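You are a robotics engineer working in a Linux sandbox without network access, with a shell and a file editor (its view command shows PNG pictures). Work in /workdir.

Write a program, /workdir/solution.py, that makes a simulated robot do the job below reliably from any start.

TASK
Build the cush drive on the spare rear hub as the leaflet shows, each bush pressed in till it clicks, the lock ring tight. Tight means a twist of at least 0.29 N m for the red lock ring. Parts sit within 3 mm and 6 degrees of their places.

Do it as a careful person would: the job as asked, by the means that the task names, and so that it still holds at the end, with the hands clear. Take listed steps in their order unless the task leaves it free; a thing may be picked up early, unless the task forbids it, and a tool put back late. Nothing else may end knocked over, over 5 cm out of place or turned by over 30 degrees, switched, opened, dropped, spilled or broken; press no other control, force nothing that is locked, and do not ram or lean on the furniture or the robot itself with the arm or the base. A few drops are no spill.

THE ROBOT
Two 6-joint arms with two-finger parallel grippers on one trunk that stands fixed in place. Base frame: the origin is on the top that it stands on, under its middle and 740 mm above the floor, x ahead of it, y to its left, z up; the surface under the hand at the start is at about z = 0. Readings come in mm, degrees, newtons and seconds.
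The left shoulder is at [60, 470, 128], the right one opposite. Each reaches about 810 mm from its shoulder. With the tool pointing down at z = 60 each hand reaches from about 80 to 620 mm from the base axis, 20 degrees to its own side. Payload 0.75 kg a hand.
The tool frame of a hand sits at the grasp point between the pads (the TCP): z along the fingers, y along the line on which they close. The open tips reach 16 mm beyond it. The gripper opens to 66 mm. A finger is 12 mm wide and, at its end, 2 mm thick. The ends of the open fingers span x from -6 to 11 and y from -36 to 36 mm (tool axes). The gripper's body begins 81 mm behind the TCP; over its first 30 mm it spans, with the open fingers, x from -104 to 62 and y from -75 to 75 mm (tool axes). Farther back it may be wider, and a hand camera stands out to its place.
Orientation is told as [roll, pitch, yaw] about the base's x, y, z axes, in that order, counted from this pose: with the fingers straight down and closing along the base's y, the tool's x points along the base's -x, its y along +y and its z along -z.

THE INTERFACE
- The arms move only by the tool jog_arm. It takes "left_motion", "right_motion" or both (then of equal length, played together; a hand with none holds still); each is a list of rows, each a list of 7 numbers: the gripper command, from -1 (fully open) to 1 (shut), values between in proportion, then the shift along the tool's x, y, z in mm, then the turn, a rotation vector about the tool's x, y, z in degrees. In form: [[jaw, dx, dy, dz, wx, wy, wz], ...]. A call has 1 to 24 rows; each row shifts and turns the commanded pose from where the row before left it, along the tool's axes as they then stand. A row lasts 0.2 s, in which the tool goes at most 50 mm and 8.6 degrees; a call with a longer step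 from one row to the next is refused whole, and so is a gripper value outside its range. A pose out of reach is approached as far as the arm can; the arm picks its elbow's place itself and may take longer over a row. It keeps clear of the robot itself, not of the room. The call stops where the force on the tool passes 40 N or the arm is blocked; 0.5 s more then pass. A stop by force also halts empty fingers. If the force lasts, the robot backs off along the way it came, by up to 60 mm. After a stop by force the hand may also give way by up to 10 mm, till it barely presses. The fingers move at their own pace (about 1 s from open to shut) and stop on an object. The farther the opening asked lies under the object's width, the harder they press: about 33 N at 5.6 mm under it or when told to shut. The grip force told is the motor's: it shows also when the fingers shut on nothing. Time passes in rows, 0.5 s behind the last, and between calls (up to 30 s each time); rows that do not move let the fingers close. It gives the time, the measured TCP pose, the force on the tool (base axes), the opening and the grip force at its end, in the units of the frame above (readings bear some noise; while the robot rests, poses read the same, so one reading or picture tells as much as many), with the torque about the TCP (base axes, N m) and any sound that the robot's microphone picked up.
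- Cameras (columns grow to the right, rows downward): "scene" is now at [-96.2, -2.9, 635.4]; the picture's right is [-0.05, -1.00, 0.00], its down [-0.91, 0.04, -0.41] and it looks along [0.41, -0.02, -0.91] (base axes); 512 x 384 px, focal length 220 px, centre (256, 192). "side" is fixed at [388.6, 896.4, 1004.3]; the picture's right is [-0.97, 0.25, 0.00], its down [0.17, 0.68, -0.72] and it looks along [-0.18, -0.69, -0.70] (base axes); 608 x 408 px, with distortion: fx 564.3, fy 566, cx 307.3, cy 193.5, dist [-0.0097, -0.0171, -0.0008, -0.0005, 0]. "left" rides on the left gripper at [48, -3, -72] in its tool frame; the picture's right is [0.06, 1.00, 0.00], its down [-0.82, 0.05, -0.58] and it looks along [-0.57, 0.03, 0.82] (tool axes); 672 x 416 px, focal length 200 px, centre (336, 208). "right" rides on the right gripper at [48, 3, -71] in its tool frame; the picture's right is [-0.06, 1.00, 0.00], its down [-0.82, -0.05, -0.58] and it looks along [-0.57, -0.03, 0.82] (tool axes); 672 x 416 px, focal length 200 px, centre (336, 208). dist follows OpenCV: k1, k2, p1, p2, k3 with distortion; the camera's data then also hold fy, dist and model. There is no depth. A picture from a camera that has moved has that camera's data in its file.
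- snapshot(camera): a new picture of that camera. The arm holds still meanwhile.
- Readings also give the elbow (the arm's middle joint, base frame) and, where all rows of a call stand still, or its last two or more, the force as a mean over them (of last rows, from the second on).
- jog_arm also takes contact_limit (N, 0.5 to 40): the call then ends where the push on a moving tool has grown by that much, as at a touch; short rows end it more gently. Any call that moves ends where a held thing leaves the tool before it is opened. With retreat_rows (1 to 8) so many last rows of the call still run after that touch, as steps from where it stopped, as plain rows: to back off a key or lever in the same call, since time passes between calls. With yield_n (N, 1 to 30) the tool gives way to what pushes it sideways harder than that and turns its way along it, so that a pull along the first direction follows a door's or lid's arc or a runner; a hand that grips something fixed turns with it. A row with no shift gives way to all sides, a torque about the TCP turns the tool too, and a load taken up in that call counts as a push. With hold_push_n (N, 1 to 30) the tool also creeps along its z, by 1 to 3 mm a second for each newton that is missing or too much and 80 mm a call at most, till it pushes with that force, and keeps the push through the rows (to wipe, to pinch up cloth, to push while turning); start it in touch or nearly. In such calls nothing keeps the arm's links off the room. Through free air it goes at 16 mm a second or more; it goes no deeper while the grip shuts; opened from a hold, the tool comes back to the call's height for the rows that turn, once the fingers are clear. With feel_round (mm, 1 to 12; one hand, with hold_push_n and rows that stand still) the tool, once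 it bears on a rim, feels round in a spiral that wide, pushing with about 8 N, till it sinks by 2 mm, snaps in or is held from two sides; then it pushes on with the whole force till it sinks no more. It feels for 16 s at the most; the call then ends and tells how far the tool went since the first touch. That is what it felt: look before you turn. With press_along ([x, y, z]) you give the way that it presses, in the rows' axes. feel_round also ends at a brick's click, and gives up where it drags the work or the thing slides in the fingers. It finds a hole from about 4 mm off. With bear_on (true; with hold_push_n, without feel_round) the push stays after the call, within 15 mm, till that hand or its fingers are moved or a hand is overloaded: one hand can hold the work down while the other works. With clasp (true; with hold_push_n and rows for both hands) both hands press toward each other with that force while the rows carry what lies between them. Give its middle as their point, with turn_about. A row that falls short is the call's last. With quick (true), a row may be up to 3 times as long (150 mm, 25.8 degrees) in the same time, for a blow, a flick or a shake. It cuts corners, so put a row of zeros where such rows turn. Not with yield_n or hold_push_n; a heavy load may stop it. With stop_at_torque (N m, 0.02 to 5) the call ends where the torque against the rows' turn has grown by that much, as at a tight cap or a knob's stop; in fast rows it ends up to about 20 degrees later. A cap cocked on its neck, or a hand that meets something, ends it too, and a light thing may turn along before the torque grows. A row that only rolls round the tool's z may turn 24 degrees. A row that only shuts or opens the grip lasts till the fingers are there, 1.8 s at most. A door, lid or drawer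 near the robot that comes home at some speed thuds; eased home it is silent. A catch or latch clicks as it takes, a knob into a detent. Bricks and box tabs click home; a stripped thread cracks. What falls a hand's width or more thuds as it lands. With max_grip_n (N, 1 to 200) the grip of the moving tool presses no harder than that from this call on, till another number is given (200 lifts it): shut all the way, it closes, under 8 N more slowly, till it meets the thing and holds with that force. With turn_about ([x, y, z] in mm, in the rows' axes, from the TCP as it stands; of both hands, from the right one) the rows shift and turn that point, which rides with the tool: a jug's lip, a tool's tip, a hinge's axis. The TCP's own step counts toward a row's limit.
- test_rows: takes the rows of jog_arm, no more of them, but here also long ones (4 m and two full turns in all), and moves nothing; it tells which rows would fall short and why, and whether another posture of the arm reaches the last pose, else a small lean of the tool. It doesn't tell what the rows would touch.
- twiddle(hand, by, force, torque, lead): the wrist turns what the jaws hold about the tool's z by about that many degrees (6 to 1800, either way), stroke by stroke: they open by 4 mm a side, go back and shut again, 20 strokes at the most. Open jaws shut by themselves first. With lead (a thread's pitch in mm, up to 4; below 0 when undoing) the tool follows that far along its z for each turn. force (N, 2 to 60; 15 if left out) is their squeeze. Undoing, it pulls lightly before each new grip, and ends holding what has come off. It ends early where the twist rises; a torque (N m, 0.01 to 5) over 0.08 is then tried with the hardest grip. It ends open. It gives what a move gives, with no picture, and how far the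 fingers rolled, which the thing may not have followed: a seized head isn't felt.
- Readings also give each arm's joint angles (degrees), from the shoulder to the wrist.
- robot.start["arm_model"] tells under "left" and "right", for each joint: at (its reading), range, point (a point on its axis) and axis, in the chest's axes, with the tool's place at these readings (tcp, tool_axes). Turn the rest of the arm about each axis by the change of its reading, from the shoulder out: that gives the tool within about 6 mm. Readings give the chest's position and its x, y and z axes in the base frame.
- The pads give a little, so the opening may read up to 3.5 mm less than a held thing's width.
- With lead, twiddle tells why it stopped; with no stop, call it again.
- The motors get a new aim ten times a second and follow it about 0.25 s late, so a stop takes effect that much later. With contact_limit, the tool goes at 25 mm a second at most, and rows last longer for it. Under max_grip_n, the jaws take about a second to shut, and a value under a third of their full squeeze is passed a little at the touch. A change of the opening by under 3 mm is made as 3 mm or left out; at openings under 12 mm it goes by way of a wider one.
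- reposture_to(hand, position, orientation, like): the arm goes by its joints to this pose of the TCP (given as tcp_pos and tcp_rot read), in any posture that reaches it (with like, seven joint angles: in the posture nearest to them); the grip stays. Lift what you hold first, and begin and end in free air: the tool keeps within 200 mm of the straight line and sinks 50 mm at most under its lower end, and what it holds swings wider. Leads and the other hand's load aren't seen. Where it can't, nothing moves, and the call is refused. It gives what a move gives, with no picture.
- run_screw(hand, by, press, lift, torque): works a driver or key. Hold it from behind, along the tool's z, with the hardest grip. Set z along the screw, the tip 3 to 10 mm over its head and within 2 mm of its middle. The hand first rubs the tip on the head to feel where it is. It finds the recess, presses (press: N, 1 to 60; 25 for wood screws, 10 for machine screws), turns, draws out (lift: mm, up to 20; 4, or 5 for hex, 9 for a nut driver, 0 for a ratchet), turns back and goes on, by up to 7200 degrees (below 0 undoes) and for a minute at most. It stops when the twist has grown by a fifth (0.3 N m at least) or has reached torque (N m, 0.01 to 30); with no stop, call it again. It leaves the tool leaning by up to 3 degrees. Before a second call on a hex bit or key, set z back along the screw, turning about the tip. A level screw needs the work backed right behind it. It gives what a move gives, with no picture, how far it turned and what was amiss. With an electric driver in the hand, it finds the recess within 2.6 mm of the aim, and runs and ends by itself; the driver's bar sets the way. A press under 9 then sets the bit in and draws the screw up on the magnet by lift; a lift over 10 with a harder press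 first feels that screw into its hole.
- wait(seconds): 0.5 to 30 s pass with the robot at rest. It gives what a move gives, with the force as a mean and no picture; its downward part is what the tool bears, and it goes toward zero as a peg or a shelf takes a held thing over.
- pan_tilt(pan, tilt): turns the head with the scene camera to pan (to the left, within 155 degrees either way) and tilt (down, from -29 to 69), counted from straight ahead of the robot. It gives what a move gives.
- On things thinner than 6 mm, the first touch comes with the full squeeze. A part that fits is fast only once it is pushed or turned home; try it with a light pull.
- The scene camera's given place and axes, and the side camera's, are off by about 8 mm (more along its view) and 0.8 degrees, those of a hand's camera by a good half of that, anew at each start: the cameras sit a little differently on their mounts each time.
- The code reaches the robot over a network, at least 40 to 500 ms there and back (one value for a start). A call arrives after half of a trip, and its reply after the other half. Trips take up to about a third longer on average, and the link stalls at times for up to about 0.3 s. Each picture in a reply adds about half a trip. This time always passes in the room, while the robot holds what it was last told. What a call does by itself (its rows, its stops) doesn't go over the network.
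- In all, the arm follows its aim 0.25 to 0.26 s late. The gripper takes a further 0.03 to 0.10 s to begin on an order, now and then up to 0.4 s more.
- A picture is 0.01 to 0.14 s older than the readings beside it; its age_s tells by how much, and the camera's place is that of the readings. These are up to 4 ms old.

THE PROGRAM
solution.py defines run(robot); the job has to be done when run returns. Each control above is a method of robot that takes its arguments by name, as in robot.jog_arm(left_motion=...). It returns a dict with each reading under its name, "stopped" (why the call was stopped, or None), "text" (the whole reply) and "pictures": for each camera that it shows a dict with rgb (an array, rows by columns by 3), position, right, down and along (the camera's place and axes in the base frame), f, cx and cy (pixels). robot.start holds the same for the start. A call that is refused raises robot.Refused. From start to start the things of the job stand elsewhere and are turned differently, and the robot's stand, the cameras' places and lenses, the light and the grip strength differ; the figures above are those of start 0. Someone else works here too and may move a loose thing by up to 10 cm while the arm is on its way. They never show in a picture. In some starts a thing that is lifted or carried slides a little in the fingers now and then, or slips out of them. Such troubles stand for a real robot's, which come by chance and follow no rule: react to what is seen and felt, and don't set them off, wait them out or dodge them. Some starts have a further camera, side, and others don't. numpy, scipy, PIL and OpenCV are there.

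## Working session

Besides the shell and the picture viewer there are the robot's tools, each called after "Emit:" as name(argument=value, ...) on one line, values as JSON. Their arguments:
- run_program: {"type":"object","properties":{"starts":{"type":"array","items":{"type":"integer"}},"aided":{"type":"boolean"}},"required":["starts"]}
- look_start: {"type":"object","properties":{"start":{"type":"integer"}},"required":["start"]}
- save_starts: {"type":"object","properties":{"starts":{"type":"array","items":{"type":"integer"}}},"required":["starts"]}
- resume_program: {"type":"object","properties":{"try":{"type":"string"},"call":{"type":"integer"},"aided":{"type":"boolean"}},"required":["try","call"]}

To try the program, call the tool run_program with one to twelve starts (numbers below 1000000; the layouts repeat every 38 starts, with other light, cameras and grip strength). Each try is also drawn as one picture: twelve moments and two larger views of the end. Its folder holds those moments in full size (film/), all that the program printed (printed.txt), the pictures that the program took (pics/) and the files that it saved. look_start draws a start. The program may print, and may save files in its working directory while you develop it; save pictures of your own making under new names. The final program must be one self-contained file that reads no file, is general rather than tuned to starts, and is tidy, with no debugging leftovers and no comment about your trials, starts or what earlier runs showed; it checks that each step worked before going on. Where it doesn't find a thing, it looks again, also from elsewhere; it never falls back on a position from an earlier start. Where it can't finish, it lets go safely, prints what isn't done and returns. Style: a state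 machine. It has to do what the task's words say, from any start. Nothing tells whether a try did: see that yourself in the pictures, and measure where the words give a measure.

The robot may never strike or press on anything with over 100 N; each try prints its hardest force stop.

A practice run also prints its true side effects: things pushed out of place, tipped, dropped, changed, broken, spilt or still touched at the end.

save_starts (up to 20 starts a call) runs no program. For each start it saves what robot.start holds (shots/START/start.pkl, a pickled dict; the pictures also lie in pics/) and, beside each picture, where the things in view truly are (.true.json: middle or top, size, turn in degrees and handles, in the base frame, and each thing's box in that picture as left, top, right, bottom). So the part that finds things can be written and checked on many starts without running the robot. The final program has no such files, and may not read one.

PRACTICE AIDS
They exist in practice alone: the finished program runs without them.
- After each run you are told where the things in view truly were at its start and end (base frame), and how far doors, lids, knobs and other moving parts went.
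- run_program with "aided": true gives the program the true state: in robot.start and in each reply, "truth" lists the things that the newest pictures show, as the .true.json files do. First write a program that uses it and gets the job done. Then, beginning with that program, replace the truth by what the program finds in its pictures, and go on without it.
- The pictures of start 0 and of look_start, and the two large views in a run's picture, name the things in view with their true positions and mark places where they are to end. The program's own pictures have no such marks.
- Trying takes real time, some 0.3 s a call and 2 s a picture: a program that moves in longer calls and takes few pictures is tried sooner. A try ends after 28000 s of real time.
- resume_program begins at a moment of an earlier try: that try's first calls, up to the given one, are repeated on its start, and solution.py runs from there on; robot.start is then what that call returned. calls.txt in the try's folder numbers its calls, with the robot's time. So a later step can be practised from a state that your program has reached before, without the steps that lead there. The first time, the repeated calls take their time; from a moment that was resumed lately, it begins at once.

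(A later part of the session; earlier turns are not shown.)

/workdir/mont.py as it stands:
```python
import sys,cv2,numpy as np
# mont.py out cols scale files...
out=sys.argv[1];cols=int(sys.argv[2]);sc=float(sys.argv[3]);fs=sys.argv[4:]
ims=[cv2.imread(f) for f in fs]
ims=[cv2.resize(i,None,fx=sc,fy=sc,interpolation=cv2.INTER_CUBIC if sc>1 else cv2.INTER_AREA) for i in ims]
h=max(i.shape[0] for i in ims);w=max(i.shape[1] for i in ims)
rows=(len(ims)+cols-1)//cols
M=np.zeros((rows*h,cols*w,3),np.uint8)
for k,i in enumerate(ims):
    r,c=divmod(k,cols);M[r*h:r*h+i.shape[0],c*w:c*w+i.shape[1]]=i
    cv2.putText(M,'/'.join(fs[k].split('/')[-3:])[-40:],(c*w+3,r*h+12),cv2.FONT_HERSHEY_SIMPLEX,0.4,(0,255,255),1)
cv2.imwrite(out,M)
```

```bash
cd /workdir && cat src/f_job.py
```

```text
# ---------------------------------------------------------------- the job

ORDER = [BUSH] * 5 + [SPACER, FLANGE, SPROCKET, RING, COLLAR]
SPROCKET_REST = Kind("sprocket rest", 55.0, SPROCKET.foot, GREY)
GOOD_SHARE = 0.55
FAIR_SHARE = 0.39
LEAST_MATCHES = 24
MOST_VISITS = 30
TIGHT_TWIST = 0.5
THREAD_TURN = 800.0
RING_HOME = SPROCKET.seat + SPROCKET.height
LOG = lambda *words: None  #DBG


class Dropped(Exception):
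    """The part has left the fingers."""


class Bumped(Exception):
    """A move through free air was stopped."""


class Stuck(Exception):
    """The job cannot go on."""


class Job:
    """The state machine: each state is a method that returns the next one."""

    def __init__(self, robot):
        self.link, self.refused = Link(robot), robot.Refused
        self.arms = {side: Arm(self.link, side) for side in SIGN}
        self.hub = self.leaflet = self.first_view = None
        self.head_error = np.eye(4)
        self.loose, self.built, self.fixtures, self.mistaken = [], [], [], []
        self.presses, self.unheard = {}, 0
        self.tight, self.turned = False, 0.0
        self.arm = self.part = self.grip = self.hold = self.seat = None
        self.seats, self.aside = [], False
        self.visits = {}

    def run(self):
        state = self.find_hub
        while state:
            try:
                key = state.__name__, len(self.built)
                self.visits[key] = self.visits.get(key, 0) + 1
                LOG("==", *key, "t=%.0f" % self.link.reply["clock"])  #DBG
                if self.visits[key] > MOST_VISITS:
                    raise Stuck("the step '%s' keeps failing" % state.__name__)
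                state = state()
            except Dropped:
                state = self.recover
            except Bumped:
                state = self.back_off
            except (Stuck, self.refused) as trouble:
                return self.give_up(trouble)

    # -- what the states share

    def visit(self, state):
        return self.visits.get((state.__name__, len(self.built)), 0)

    def room(self, *extra):
        parts = [part for part in self.loose + self.built + self.fixtures if part is not self.part]
        return Room(self.hub, self.leaflet, parts + list(extra))

    def free_seats(self, kind):
        seat = at_height(self.hub, kind.seat)
        if kind is not BUSH:
            return [seat]
        pockets = [seat @ spin(turn) @ pose([PITCH_RADIUS, 0, 0]) for turn in range(0, 360, 72)]
        return [pocket for pocket in pockets if not any(part.covers(pocket[:3, 3]) for part in self.built)]

    def free_spots(self, kind):
        """Places on the bench with much room round them."""
        room, body = self.room(), load_points(kind, np.eye(4))
        spots = [pose(place) for place in room.places(40.0)
                 if 130 < place[0] < 400 and flat_distance(place, self.hub[:3, 3]) > 170]
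        spots.sort(key=lambda spot: -room.clearance(raised(spot, 1), body))
        halves = [[spot for spot in spots if spot[1, 3] * sign > 0] for sign in (-1, 1)]
        return [spot for half in halves for spot in half[:2]]

    def survey(self, view, certain=None):
        Survey(view, Room(self.hub, self.leaflet, self.built + self.fixtures)).update(self.loose, certain)
        self.loose = [part for part in self.loose if part is certain or not self.is_mistaken(part)]
        LOG("map", *["%s(%.0f,%.0f)" % (p.kind.name.split()[-1][:3], *p.place[:2]) for p in self.loose])  #DBG

    def is_mistaken(self, part):
        return any(other.kind is part.kind and flat_distance(other.place, part.place) < 18 for other in self.mistaken)

    def surplus(self, kind):
        """How many more parts of a kind are believed to lie about than are still needed."""
        return sum(part.kind is kind for part in self.loose) - ORDER[len(self.built):].count(kind)

    def scene(self):
        view = View(self.link.picture("scene"))
        view.frame = view.frame @ self.head_error
        return view

    def look_at(self, part):
        """The working hand's view, without what the axle and a pocket would hide of a part."""
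        view = self.arm.look()
        if flat_distance(part.place, self.hub[:3, 3]) < HUB_RADIUS:
            view.floor = HUB_TOP - 3
            foot = min(part.place[2] + part.kind.height, AXLE_TOP)
            view.hide_solid(np.concatenate(rims(self.hub[:3, 3], AXLE_RADIUS + 1, (foot, AXLE_TOP))))
        return view

    def go_above(self, tool, height):
        """Takes the open hand some way above a pose, and higher if it needs that to keep clear."""
        room, body = self.room(self.part), hand_points(OPEN_WIDTH)
        tools = [within_reach(self.arm.side, raised(tool, height + more)) for more in range(0, 155, 15)]
        self.arm.jaw = -1.0
        self.go(next((tool for tool in tools if room.clearance(tool, body) > 15), tools[-1]))

    def views_round(self, part):
        """Yields views of a part from three sides."""
        self.use(self.nearest_arm(part.place))
        outward = heading(part.place - shoulder(self.arm.side))
        for turn in np.roll((0, 110, -110), self.visit(self.examine) - 1):
            self.go_above(hand_pose(part.middle, outward + turn), part.kind.radius + 45)
            yield self.look_at(part)

    def is_home(self, view):
        kind, home = self.part.kind, self.seat
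        if kind is BUSH:
            kind, home = BUSH_END, at_height(home, HUB_TOP)
        fit = fit_part(view, kind, home, [1, 1, 3, 1, 1, 2], (4, 3, 2))
        gap = fit.frame[:3, 3] - home[:3, 3]
        LOG("sits", self.part.kind.name, gap, "lean %.1f" % lean(fit.frame), "share %.2f" % fit.share, fit.count)  #DBG
        return fit.share > FAIR_SHARE and math.hypot(*gap[:2]) < 4 and abs(gap[2]) < 5 and lean(fit.frame) < 6

    def clicks_due(self):
        return sum(part.kind is BUSH for part in self.built) - self.link.clicks - self.unheard

    def nearest_arm(self, place):
        return min(self.arms.values(), key=lambda arm: flat_distance(shoulder(arm.side), place))

    def holding(self):
        return self.hold is not None and self.arm.width > 0.6 * self.part.kind.span(self.grip)

    def held_height(self):
        return (self.arm.tool @ self.hold)[2, 3]

    def move(self, *tools, touching=False, **options):
        reply = self.arm.move(*tools, touching=touching, **options)
        LOG("mv", "z%.1f" % (self.held_height() if self.hold is not None else self.arm.tool[2, 3]), self.arm.tool[:3, 3] - tools[-1][:3, 3], self.arm.force, "w%.1f" % self.arm.width)  #DBG
        if self.hold is not None and not self.holding():
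            raise Dropped
        if reply["stopped"] and not touching:
            raise Bumped

    def go(self, goal):
        """Takes the hand, and what it holds, over everything to a pose."""
        body = hand_points(max(self.arm.width, OPEN_WIDTH * (1 - self.arm.jaw) / 2))
        if self.hold is not None:
            body = np.concatenate([body, load_points(self.part.kind, self.hold)])
        room = self.room(self.part) if self.part in self.loose + self.built else self.room()
        self.move(*plan_way(self.arm, room, goal, body))

    def settle(self, goal):
        """Comes down to a pose, once more if friction leaves the hand beside it."""
        for attempt in range(3):
            self.move(*[raised(goal, height) for height in ((18, 7, 0) if attempt else (7, 0))])
            if flat_distance(self.arm.tool[:3, 3], goal[:3, 3]) < 1.2:
                break

    def park(self, arm):
        self.arm, arm.jaw = arm, -1.0
        place = hand_pose([280, -420 * SIGN[arm.side], 250], 0)
        if self.leaflet is None:
            self.move(place)
        elif np.linalg.norm(arm.tool[:3, 3] - place[:3, 3]) > 40:
            self.go(place)

    def use(self, arm):
        """Clears the bench for one arm, or for the head's view."""
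        for other in sorted(self.arms.values(), key=lambda other: other is not self.arm):
            if other is not arm:
                self.park(other)
        self.arm = arm

    def let_go(self, opening):
        """Opens the fingers and lifts them clear of the part."""
        self.hold = None
        self.arm.relax()
        self.arm.set_jaw(jaw_for(opening), max_grip_n=200)
        self.move(raised(self.arm.tool, 30))

    # -- getting to know the bench

    def find_hub(self):
        """Looks for the hub with the head, the arms out of the way."""
        self.use(None)
        for pan, tilt in ((0, 64), (15, 58), (-15, 58), (0, 48)):
            self.link.call("pan_tilt", pan=pan, tilt=tilt)
            self.first_view = self.scene()
            self.hub, match = spot_hub(self.first_view)
            if match > HUB_MATCH:
                self.leaflet = spot_leaflet(self.first_view, self.hub)
                return self.calibrate
        raise Stuck("the hub is not to be seen")

    def calibrate(self):
        """Learns each arm's errors from its views of the hub, and maps the parts in those views."""
        calibration, views = Calibration(self.arms, self.hub), []
        for arm in self.arms.values():
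            self.use(arm)
            outward, found = heading(self.hub[:3, 3] - shoulder(arm.side)), 0
            for turn, back, height, tilt in ((0, 20, 200, 0), (-70, 0, 195, 0), (-140, 0, 200, 0), (0, 150, 130, 20),
                                             (70, 0, 195, 0), (140, 0, 200, 0), (35, 20, 215, 0), (-35, 20, 215, 0)):
                if found == 6:
                    break
                place = at_height(calibration.hub, height)[:3, 3] - back * toward(outward + turn)
                tool = hand_pose(place, outward + turn, tilt)
                tools = [shifted(tool, -nearer * toward(outward)) for nearer in range(0, 200, 5)]
                tool = next(filter(arm.reaches, tools), tools[-1])
                self.move(at_height(arm.tool, max(arm.tool[2, 3], 195)), at_height(tool, max(height, 195)), tool)
                view = arm.look()
                views.append((arm, view))
                fit = fit_hub(view, calibration.hub, 15 if found else 36)
                if fit.share > 0.5:
                    calibration.add(arm, view, fit)
                    found += 1
            LOG("cal", arm.side, found, calibration.worst, arm.errors)  #DBG
            if found < 4 or calibration.worst > 6 + 2 * self.visit(self.calibrate):
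                arm.errors = np.zeros(len(Arm.SPREAD))
                return self.find_hub
        self.hub = calibration.hub
        LOG(("cal", {side: arm.errors for side, arm in self.arms.items()}, self.hub))  #DBG
        self.head_error = pose(rotation=aim_at_hub(self.first_view, self.hub))
        self.first_view.frame = self.first_view.frame @ self.head_error
        self.leaflet = spot_leaflet(self.first_view, self.hub)
        self.survey(self.first_view)
        for arm, view in views:
            view.frame = arm.true_camera(view.told, arm.errors)
            self.survey(view)
        return self.choose

    def tour(self):
        """Yields views of the whole bench: the head's, then each hand's from several places."""
        self.use(None)
        yield self.scene()
        for x, y in ((0, 30), (130, 110), (-130, 110), (0, 250), (170, 280), (-230, 250)):
            for side, sign in SIGN.items():
                self.use(self.arms[side])
                place = apply(at_height(self.hub, 190), (x, -sign * y, 0))
                self.go(within_reach(side, hand_pose(place, heading(place - shoulder(side)))))
                yield self.arm.look()

    def search(self):
        """Looks for the next part where it might stand and, failing that, where it might have fallen."""
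        kind, hunches, self.part = ORDER[len(self.built)], [], None
        for view in self.tour():
            self.survey(view)
            if self.surplus(kind) >= 0:
                return self.choose
            hunches += Survey(view, self.room()).hunches(kind, self.loose + self.built)
        hunches = [(score, part) for score, part in hunches if not self.is_mistaken(part)
                   and not any(other.kind is kind and other.covers(part.place) for other in self.loose + self.built)]
        LOG("hunches", *["%.2f(%.0f,%.0f,%.0f)" % (s, *p.place) for s, p in sorted(hunches, key=lambda h: -h[0])[:6]])  #DBG
        if not hunches:
            if not self.mistaken:
                raise Stuck("a part is not to be found")
            self.mistaken = []
            return self.search
        self.part = max(hunches, key=lambda hunch: hunch[0])[1]
        self.loose.append(self.part)
        return self.examine

    # -- taking a part

    def choose(self):
        """Picks the next part; what the sprocket would put out of reach is moved away before it goes on."""
        if len(self.built) == len(ORDER):
            return self.finish
        kind = ORDER[len(self.built)]
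        if self.surplus(kind) < 0:
            return self.search
        self.part = next(filter(self.soon_out_of_reach, self.loose), None) if kind is SPROCKET else None
        if self.part:
            return self.plan(aside=True)
        parts = [part for part in self.loose if part.kind is kind]
        self.part = max(parts, key=lambda part: abs(part.place[1])) if kind is BUSH else parts[-1]
        return self.plan(aside=False)

    def soon_out_of_reach(self, part):
        """Whether a part, if it lies a little off its known place, is hard to take once the sprocket is on."""
        def cost(parts, shift):
            room = Room(self.hub, self.leaflet, [other for other in parts + self.built if other is not part])
            moved = Part(part.kind, shifted(part.frame, shift))
            return plan_grasp(self.arms.values(), room, moved, self.free_seats(part.kind))[0]

        if part.kind not in (RING, COLLAR) or flat_distance(part.place, self.hub[:3, 3]) > 200:
            return False
        later = [other for other in self.loose if other.kind is not SPROCKET]
        later.append(Part(SPROCKET, self.free_seats(SPROCKET)[0]))
        bearable = max(30, cost(self.loose, 0) + 5)
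        return any(cost(later, shift) > bearable for shift in grid(12, 12))

    def plan(self, aside):
        """Plans to take the part to its seat or, where that cannot be done at once, to a freer spot."""
        aside = aside or (lean(self.part.frame) > 1 and self.part.kind is not SPROCKET)
        self.aside, self.seats = aside, (self.free_spots if aside else self.free_seats)(self.part.kind)
        plans = [(*plan_grasp(self.arms.values(), self.room(), Part(self.part.kind, frame), self.seats), frame)
                 for frame in self.part.kind.same_frames(self.part.frame)]
        arm, self.grip, self.part.frame = min(plans, key=lambda plan: plan[0])[1:]
        LOG("plan", self.part.kind.name, self.part.place, "aside" * aside, "cost %.1f" % min(p[0] for p in plans), arm and (arm.side, round(180 - lean(self.grip))))  #DBG
        if arm is None:
            return self.make_room if aside else self.plan(aside=True)
< truncated lines 312-336 >
...fit = find_near(view, kind, part.frame, 20)
        LOG("found", fit.frame[:3, 3], fit.frame[:3, 3] - part.place, "share %.2f" % fit.share, fit.count)  #DBG
        if fit.share > FAIR_SHARE:
            part.frame = fit.frame
            self.survey(view, certain=part)
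            return self.grasp
        before = max(self.surplus(kind), 0)
        self.survey(view)
        if part in self.loose and self.surplus(kind) > before:
            self.loose.remove(part)
        return self.examine if part in self.loose else self.choose

    def examine(self):
        """Looks from several sides at a part that does not lie as expected."""
        part = self.part
        for view in self.views_round(part):
            fit = find_tumbled(view, part.kind, part.frame)
            LOG("tumbled", fit.frame[:3, 3], "lean %.0f" % lean(fit.frame), "share %.2f" % fit.share, fit.count)  #DBG
            if fit.share > GOOD_SHARE and fit.count >= LEAST_MATCHES:
                part.frame = fit.frame
                self.survey(view, certain=part)
                cocked = lean(part.frame) > 1 and flat_distance(part.place, self.hub[:3, 3]) < 6
                if part.kind is SPROCKET and cocked and self.visit(self.press_level) < 3:
                    return self.press_level
                return self.plan(aside=False)
        self.loose.remove(part)
        self.mistaken.append(part)
        return self.choose

    def grasp(self):
        """Sees that the part is still there and sets the open fingers round it."""
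        arm, part, kind = self.arm, self.part, self.part.kind
        self.grip = plan_grasp([arm], self.room(), part, self.seats)[2]
        if self.grip is None:
            return self.choose
        arm.jaw = jaw_for(kind.opening)
        if kind.period or angle_between(arm.tool, part.frame @ self.grip) > 20:
            self.go(raised(part.frame @ self.grip, kind.depth + 28))
        self.settle(raised(part.frame @ self.grip, kind.depth + 10))
        fit = find_near(self.look_at(part), kind, part.frame, 2)
        LOG("again", fit.frame[:3, 3] - part.place, "share %.2f" % fit.share, fit.count)  #DBG
        if fit.share < FAIR_SHARE:
            return self.locate
        part.frame, tool = fit.frame, fit.frame @ self.grip
        self.move(raised(tool, 5), tool)
        if not alike(arm.tool, tool, 11, 8):
            arm.barred.append(tool)
            self.let_go(kind.opening)
            return self.choose
        return self.lift

    def lift(self):
        """Shuts the fingers and lifts the part, if they hold it as planned."""
        arm, part, kind = self.arm, self.part, self.part.kind
        arm.relax()
        arm.set_jaw(SHUT, max_grip_n=kind.force)
        LOG("grip w", arm.width, arm.tool[:3, 3] - (part.frame @ self.grip)[:3, 3], arm.force)  #DBG
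        depth_will_do = -4 < arm.tool[2, 3] - (part.frame @ self.grip)[2, 3] < 2.8 or self.visit(self.lift) > 2
        if not (depth_will_do and -10 < arm.width - kind.span(self.grip) < 3):
            self.let_go(kind.opening)
            return self.locate
        self.hold = inverse(arm.tool) @ part.frame
        if kind is not SPROCKET:
            self.hold[1, 3] -= apply(self.hold, UP * kind.height / 2)[1]
        elif not self.fixtures:
            self.fixtures.append(Part(SPROCKET_REST, at_height(part.frame, 0)))
        self.loose.remove(part)
        self.move(raised(arm.tool, 25))
        self.check_hold(trust=True)
        return self.carry

    def check_hold(self, trust):
        """Sees how the part lies in the fingers; small changes count only where the picture is to be trusted."""
        view, kind = self.arm.look(), self.part.kind
        fit = fit_held(view, kind, self.hold, kind.held_spread, kind.squash)
        free = find_held(view, kind, self.hold)
        for name, f in (("held", fit), ("free", free)):  #DBG
            LOG(name, f.frame[:3, 3] - self.hold[:3, 3], rotvec(f.frame[:3, :3] @ self.hold[:3, :3].T), "share %.2f" % f.share, f.count)  #DBG
        if free.count > 1.2 * fit.count + 3 and not alike(free.frame, fit.frame, 2, 4):
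            self.hold = free.frame
            LOG("SLID")  #DBG
        elif trust or not alike(fit.frame, self.hold, 1, 2.5):
            self.hold = fit.frame

    # -- putting it on

    def carry(self):
        """Takes the part over its seat and sees whether it has slid on the way."""
        kind = self.part.kind
        cost, self.seat = best_placing(self.arm, self.room(), kind, inverse(self.hold), self.seats)
        LOG("seat", self.seat[:3, 3], "cost %.1f" % cost)  #DBG
        if cost == math.inf:
            if not (self.aside or kind is SPROCKET or alike(inverse(self.hold), self.grip, 4, 8)):
                return self.take_back
            self.seat = best_placing(self.arm, self.room(), kind, self.grip, self.seats)[1]
        if self.aside:
            return self.set_down
        self.go(self.tool_at(kind.hover + (0 if kind is BUSH else 20)))
        self.check_hold(trust=kind is SPROCKET)
        return self.enter_pocket if kind is BUSH else self.lower

    def tool_at(self, height):
        """The tool's pose that holds the part's underside at a height over its seat."""
        return at_height(self.seat, height) @ inverse(self.hold)

    def take_back(self):
        """Takes a part that will not go on back to the bench, to grip it anew."""
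        self.check_hold(trust=False)
        self.aside, self.seats = True, self.free_spots(self.part.kind)
        return self.carry

    def set_down(self):
        kind, height = self.part.kind, self.seat[2, 3]
        self.go(self.tool_at(height + 20))
        self.move(self.tool_at(height + 8), self.tool_at(height - 3), touching=True, step=12)
        self.part.frame = at_rest(kind, self.seat) if lean(self.seat) > FALLEN else upright(at_height(self.seat, 0))
        self.loose.append(self.part)
        self.let_go(kind.opening)
        return self.choose

    def enter_pocket(self):
        """Dips the bush's edge into the pocket at a lean, lays it against the rim and sets it upright."""
        grip = inverse(self.hold)
        way = toward(heading((self.seat @ grip)[:, 0]))

        def steer(angle, depth, back):
            self.move(leant(self.seat, grip, angle, depth, back), touching=depth > 0, step=5 if depth > 0 else 35)
            short = leant(self.seat, grip, angle)[:3, 3] - self.arm.tool[:3, 3]
            return short[2], short @ way

        angle = next((angle for angle in (ENTRY_LEAN, 8, 4) if self.arm.reaches(leant(self.seat, grip, angle))), 0)
        for _ in range(4):
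            for aim in (-14, -5, 4.5):
                depth, back = steer(angle, aim, angle / 6)
            LOG("dip", angle, self.arm.tool[:3, 3] - leant(self.seat, grip, angle)[:3, 3], self.arm.force, self.arm.width)  #DBG
            if depth > (1.8 if back > 0.8 else 3.5):
                break
        for share, aim, back in ((0.92, 4.2, -2), (0.5, 5.2, -1.8), (0.17, 8.2, -0.8), (0, 11, -0.4)):
            depth = steer(share * angle, aim, back)[0]
        return self.press_in if depth > 7 or self.visit(self.enter_pocket) % 3 != 1 else self.withdraw

    def press_in(self):
        """Pushes the held bush down, and lets go once it has clicked or is nearly home."""
        self.arm.feel_down(10, 3)
        LOG("felt", (self.arm.tool @ self.hold)[:3, 3] - self.seat[:3, 3], self.arm.force, self.arm.width, self.clicks_due() < 0)  #DBG
        if self.clicks_due() >= 0 and self.held_height() > BUSH.seat + 3.7:
            return self.withdraw
        self.presses[self.part] = self.arm, fingertips_on(self.seat, self.arm.tool)
        self.let_go(BUSH.release)
        return self.inspect

    def withdraw(self):
        """Draws back a bush that sticks, to enter it again or to grip it anew."""
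        before = self.hold
        self.move(raised(self.arm.tool, 12), self.tool_at(BUSH.hover + 5))
        self.check_hold(trust=True)
        return self.carry if self.visit(self.withdraw) % 3 and alike(before, self.hold, 4, 9) else self.take_back

    def press_home(self):
        """Presses on the bushes with the fingertips, the newest first, till each has clicked and stayed home."""
        bushes = [part for part in self.built[::-1] if part.kind is BUSH]
        turns, done = 2 * bushes[:1] + 2 * bushes + 2 * bushes[:1], self.visit(self.press_home) - 1
        if done >= len(turns):
            self.unheard += self.clicks_due()
        if self.clicks_due() <= 0:
            return self.choose
        arm, tool = self.presses[turns[done]]
        push = min(29 + 2 * turns[:done].count(turns[done]), 36)
        self.use(arm)
        arm.jaw = jaw_for(BUSH.release)
        self.go(raised(tool, 14))
        arm.set_jaw(jaw_for(19))
        self.move(raised(tool, 6), tool, touching=True)
        for shift in arm.bearing_down(push):
            reply = arm.nudge(shift)
            LOG("thumb", arm.tool[:3, 3] - tool[:3, 3], arm.force)  #DBG
            if reply["stopped"] or self.clicks_due() <= 0:
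                break
        self.let_go(BUSH.release)
        return self.press_home

    def lower(self):
        """Lowers a part over the axle, feeling for the way wherever it is held up."""
        arm, kind = self.arm, self.part.kind
        self.seat = self.seat @ spin((0, 2, -2)[(self.visit(self.lower) - 1) % 3])
        self.settle(self.tool_at(kind.hover))
        for catch in kind.catches:
            for height in (catch + 16, catch + 6):
                if height < self.held_height() - 4:
                    self.move(self.tool_at(height), touching=True, step=12)
            for height in (catch - 6, catch - 11):
                if self.held_height() > catch - 3:
                    self.move(self.tool_at(height), touching=True, step=6)
            if self.held_height() > catch - 3:
                arm.feel_down(8, 4)
                LOG("felt", (self.arm.tool @ self.hold)[:3, 3] - self.seat[:3, 3], self.arm.force, self.arm.width)  #DBG
            if self.held_height() > catch - 3:
                self.move(self.tool_at(kind.hover))
                return self.take_back if self.visit(self.lower) % 3 == 0 and kind is not SPROCKET else self.carry
        for height in (kind.seat + 8, kind.seat - 2, kind.seat - 7):
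            if self.held_height() > max(height + 3, kind.seat + 0.8):
                self.move(self.tool_at(height), touching=True, step=12)
        self.let_go(kind.release)
        return self.inspect

    def press_level(self):
        """Presses a sprocket that hangs cocked on the flange's boss level, with a fingertip on either side."""
        self.seat = self.free_seats(SPROCKET)[0]
        outward = heading(self.hub[:3, 3] - shoulder(self.arm.side))
        yaw = outward + wrap(heading(self.part.frame[:, 2]) + 90 - outward, 180)
        tool = hand_pose(self.seat[:3, 3] + UP * (SPROCKET.height + FINGER_TIP), yaw)
        self.go_above(tool, 60)
        self.move(raised(tool, 25), raised(tool, -6), touching=True, step=8)
        self.let_go(OPEN_WIDTH)
        self.loose.remove(self.part)
        return self.inspect

    def inspect(self):
        """Sees whether the part sits in its place, from other sides too if need be."""
        part, kind = self.part, self.part.kind
        self.arm.jaw, part.frame = -1.0, self.seat
        self.loose.append(part)
        self.move(raised(self.arm.tool, 30 if kind.period else 10))
        if not (self.is_home(self.look_at(part)) or any(map(self.is_home, self.views_round(part)))):
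            return self.examine
        self.loose.remove(part)
        self.built.append(part)
        return {BUSH: self.press_home, SPACER: self.press_home, RING: self.tighten}.get(kind, self.choose)

    def tighten(self):
        """Runs the lock ring down with a light grip, then turns it tight with a hard one."""
        arm = self.nearest_arm(self.hub[:3, 3])
        self.use(arm)
        tool = hand_pose([*self.hub[:2, 3], 127], heading(self.hub[:3, 3] - shoulder(arm.side)) + 140)
        arm.jaw = -1.0
        self.go(raised(tool, 40))
        self.move(raised(tool, 14))
        self.settle(tool)
        for _ in range(8):
            arm.set_jaw(SHUT, max_grip_n=10)
            start = arm.q[5]
            stopped = arm.roll(276, 12, stop_at_torque=0.2)["stopped"]
            turned = abs(arm.q[5] - start)
            self.turned += turned
            LOG("stroke", "%.0f" % turned, arm.tool[:3, 3] - tool[:3, 3], arm.force, arm.twist, arm.width)  #DBG
            arm.set_jaw(-1.0)
            arm.roll(-max(turned, 1), 23)
            if stopped:
                break
        arm.set_jaw(SHUT, max_grip_n=200)
        for _ in range(24):
            arm.roll(1.5, 1.5, rest=2)
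            LOG("twist", "%.1f" % arm.q[5], arm.tool[:3, 3] - tool[:3, 3], arm.force, arm.twist, arm.width)  #DBG
            if arm.twist > TIGHT_TWIST:
                self.tight = abs(arm.width - RING.width) < 5
                break
        arm.set_jaw(-1.0)
        arm.aim = arm.q
        self.move(raised(arm.tool, 35))
        home = at_height(self.hub, RING_HOME)
        fit = fit_part(self.look_at(self.part), RING, home, [1, 1, 3, 1, 1, 0], (4, 3, 2))
        LOG("ring", fit.frame[:3, 3] - self.hub[:3, 3] * [1, 1, 0], "share %.2f" % fit.share)  #DBG
        if self.tight and self.turned < THREAD_TURN and not alike(fit.frame, home, 3, 4):
            self.tight = False
            raise Stuck("the lock ring binds before it is down")
        if not self.tight and self.turned > 4 * THREAD_TURN:
            raise Stuck("the lock ring does not take the thread")
        return self.choose if self.tight else self.tighten

    # -- troubles, and the end

    def recover(self):
        """Goes to look for a part that has left the fingers."""
        self.let_go(OPEN_WIDTH)
        return self.search

    def back_off(self):
        """Lifts the hand off what has stopped it."""
        self.arm.move(raised(self.arm.tool, 25))
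        return self.carry if self.holding() else self.recover

    def finish(self):
        self.use(None)
        unclicked = ORDER.count(BUSH) - self.link.clicks
        if unclicked > 0:
            print("Not done: %d of the bushes did not click home." % unclicked)
        else:
            print("The cush drive is built.")

    def give_up(self, trouble):
        """Sets down what is held, takes the hands away and tells what is left to do."""
        left = [kind.name for kind in ORDER[len(self.built):]] + ([] if self.tight else ["tightening the lock ring"])
        print("Stopped: %s. Not done: %s." % (trouble, ", ".join(left)))
        with contextlib.suppress(Dropped, Bumped, self.refused):
            if self.holding():
                self.aside, self.seats = True, self.free_spots(self.part.kind)
                self.carry()
                self.set_down()
        with contextlib.suppress(Bumped, self.refused):
            self.hold = None
            self.use(None)


def run(robot):
    Job(robot).run()
```

```bash
cd /workdir && P=runs/064_start159/pics && python3 mont.py /tmp/m159.png 4 0.7 $P/483_left.png $P/490_left.png $P/500_scene.png $P/505_left.png $P/599_right.png $P/604_right.png $P/622_scene.png $P/726_left.png $P/731_left.png $P/742_scene.png $P/845_left.png $P/850_left.png $P/854_left.png $P/862_left.png $P/867_left.png $P/882_left.png && P=runs/064_start154/pics && python3 mont.py /tmp/m154.png 3 0.7 $P/513_right.png $P/517_right.png $P/524_right.png $P/533_scene.png $P/539_right.png $P/546_right.png
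```

```text
(no output)
```

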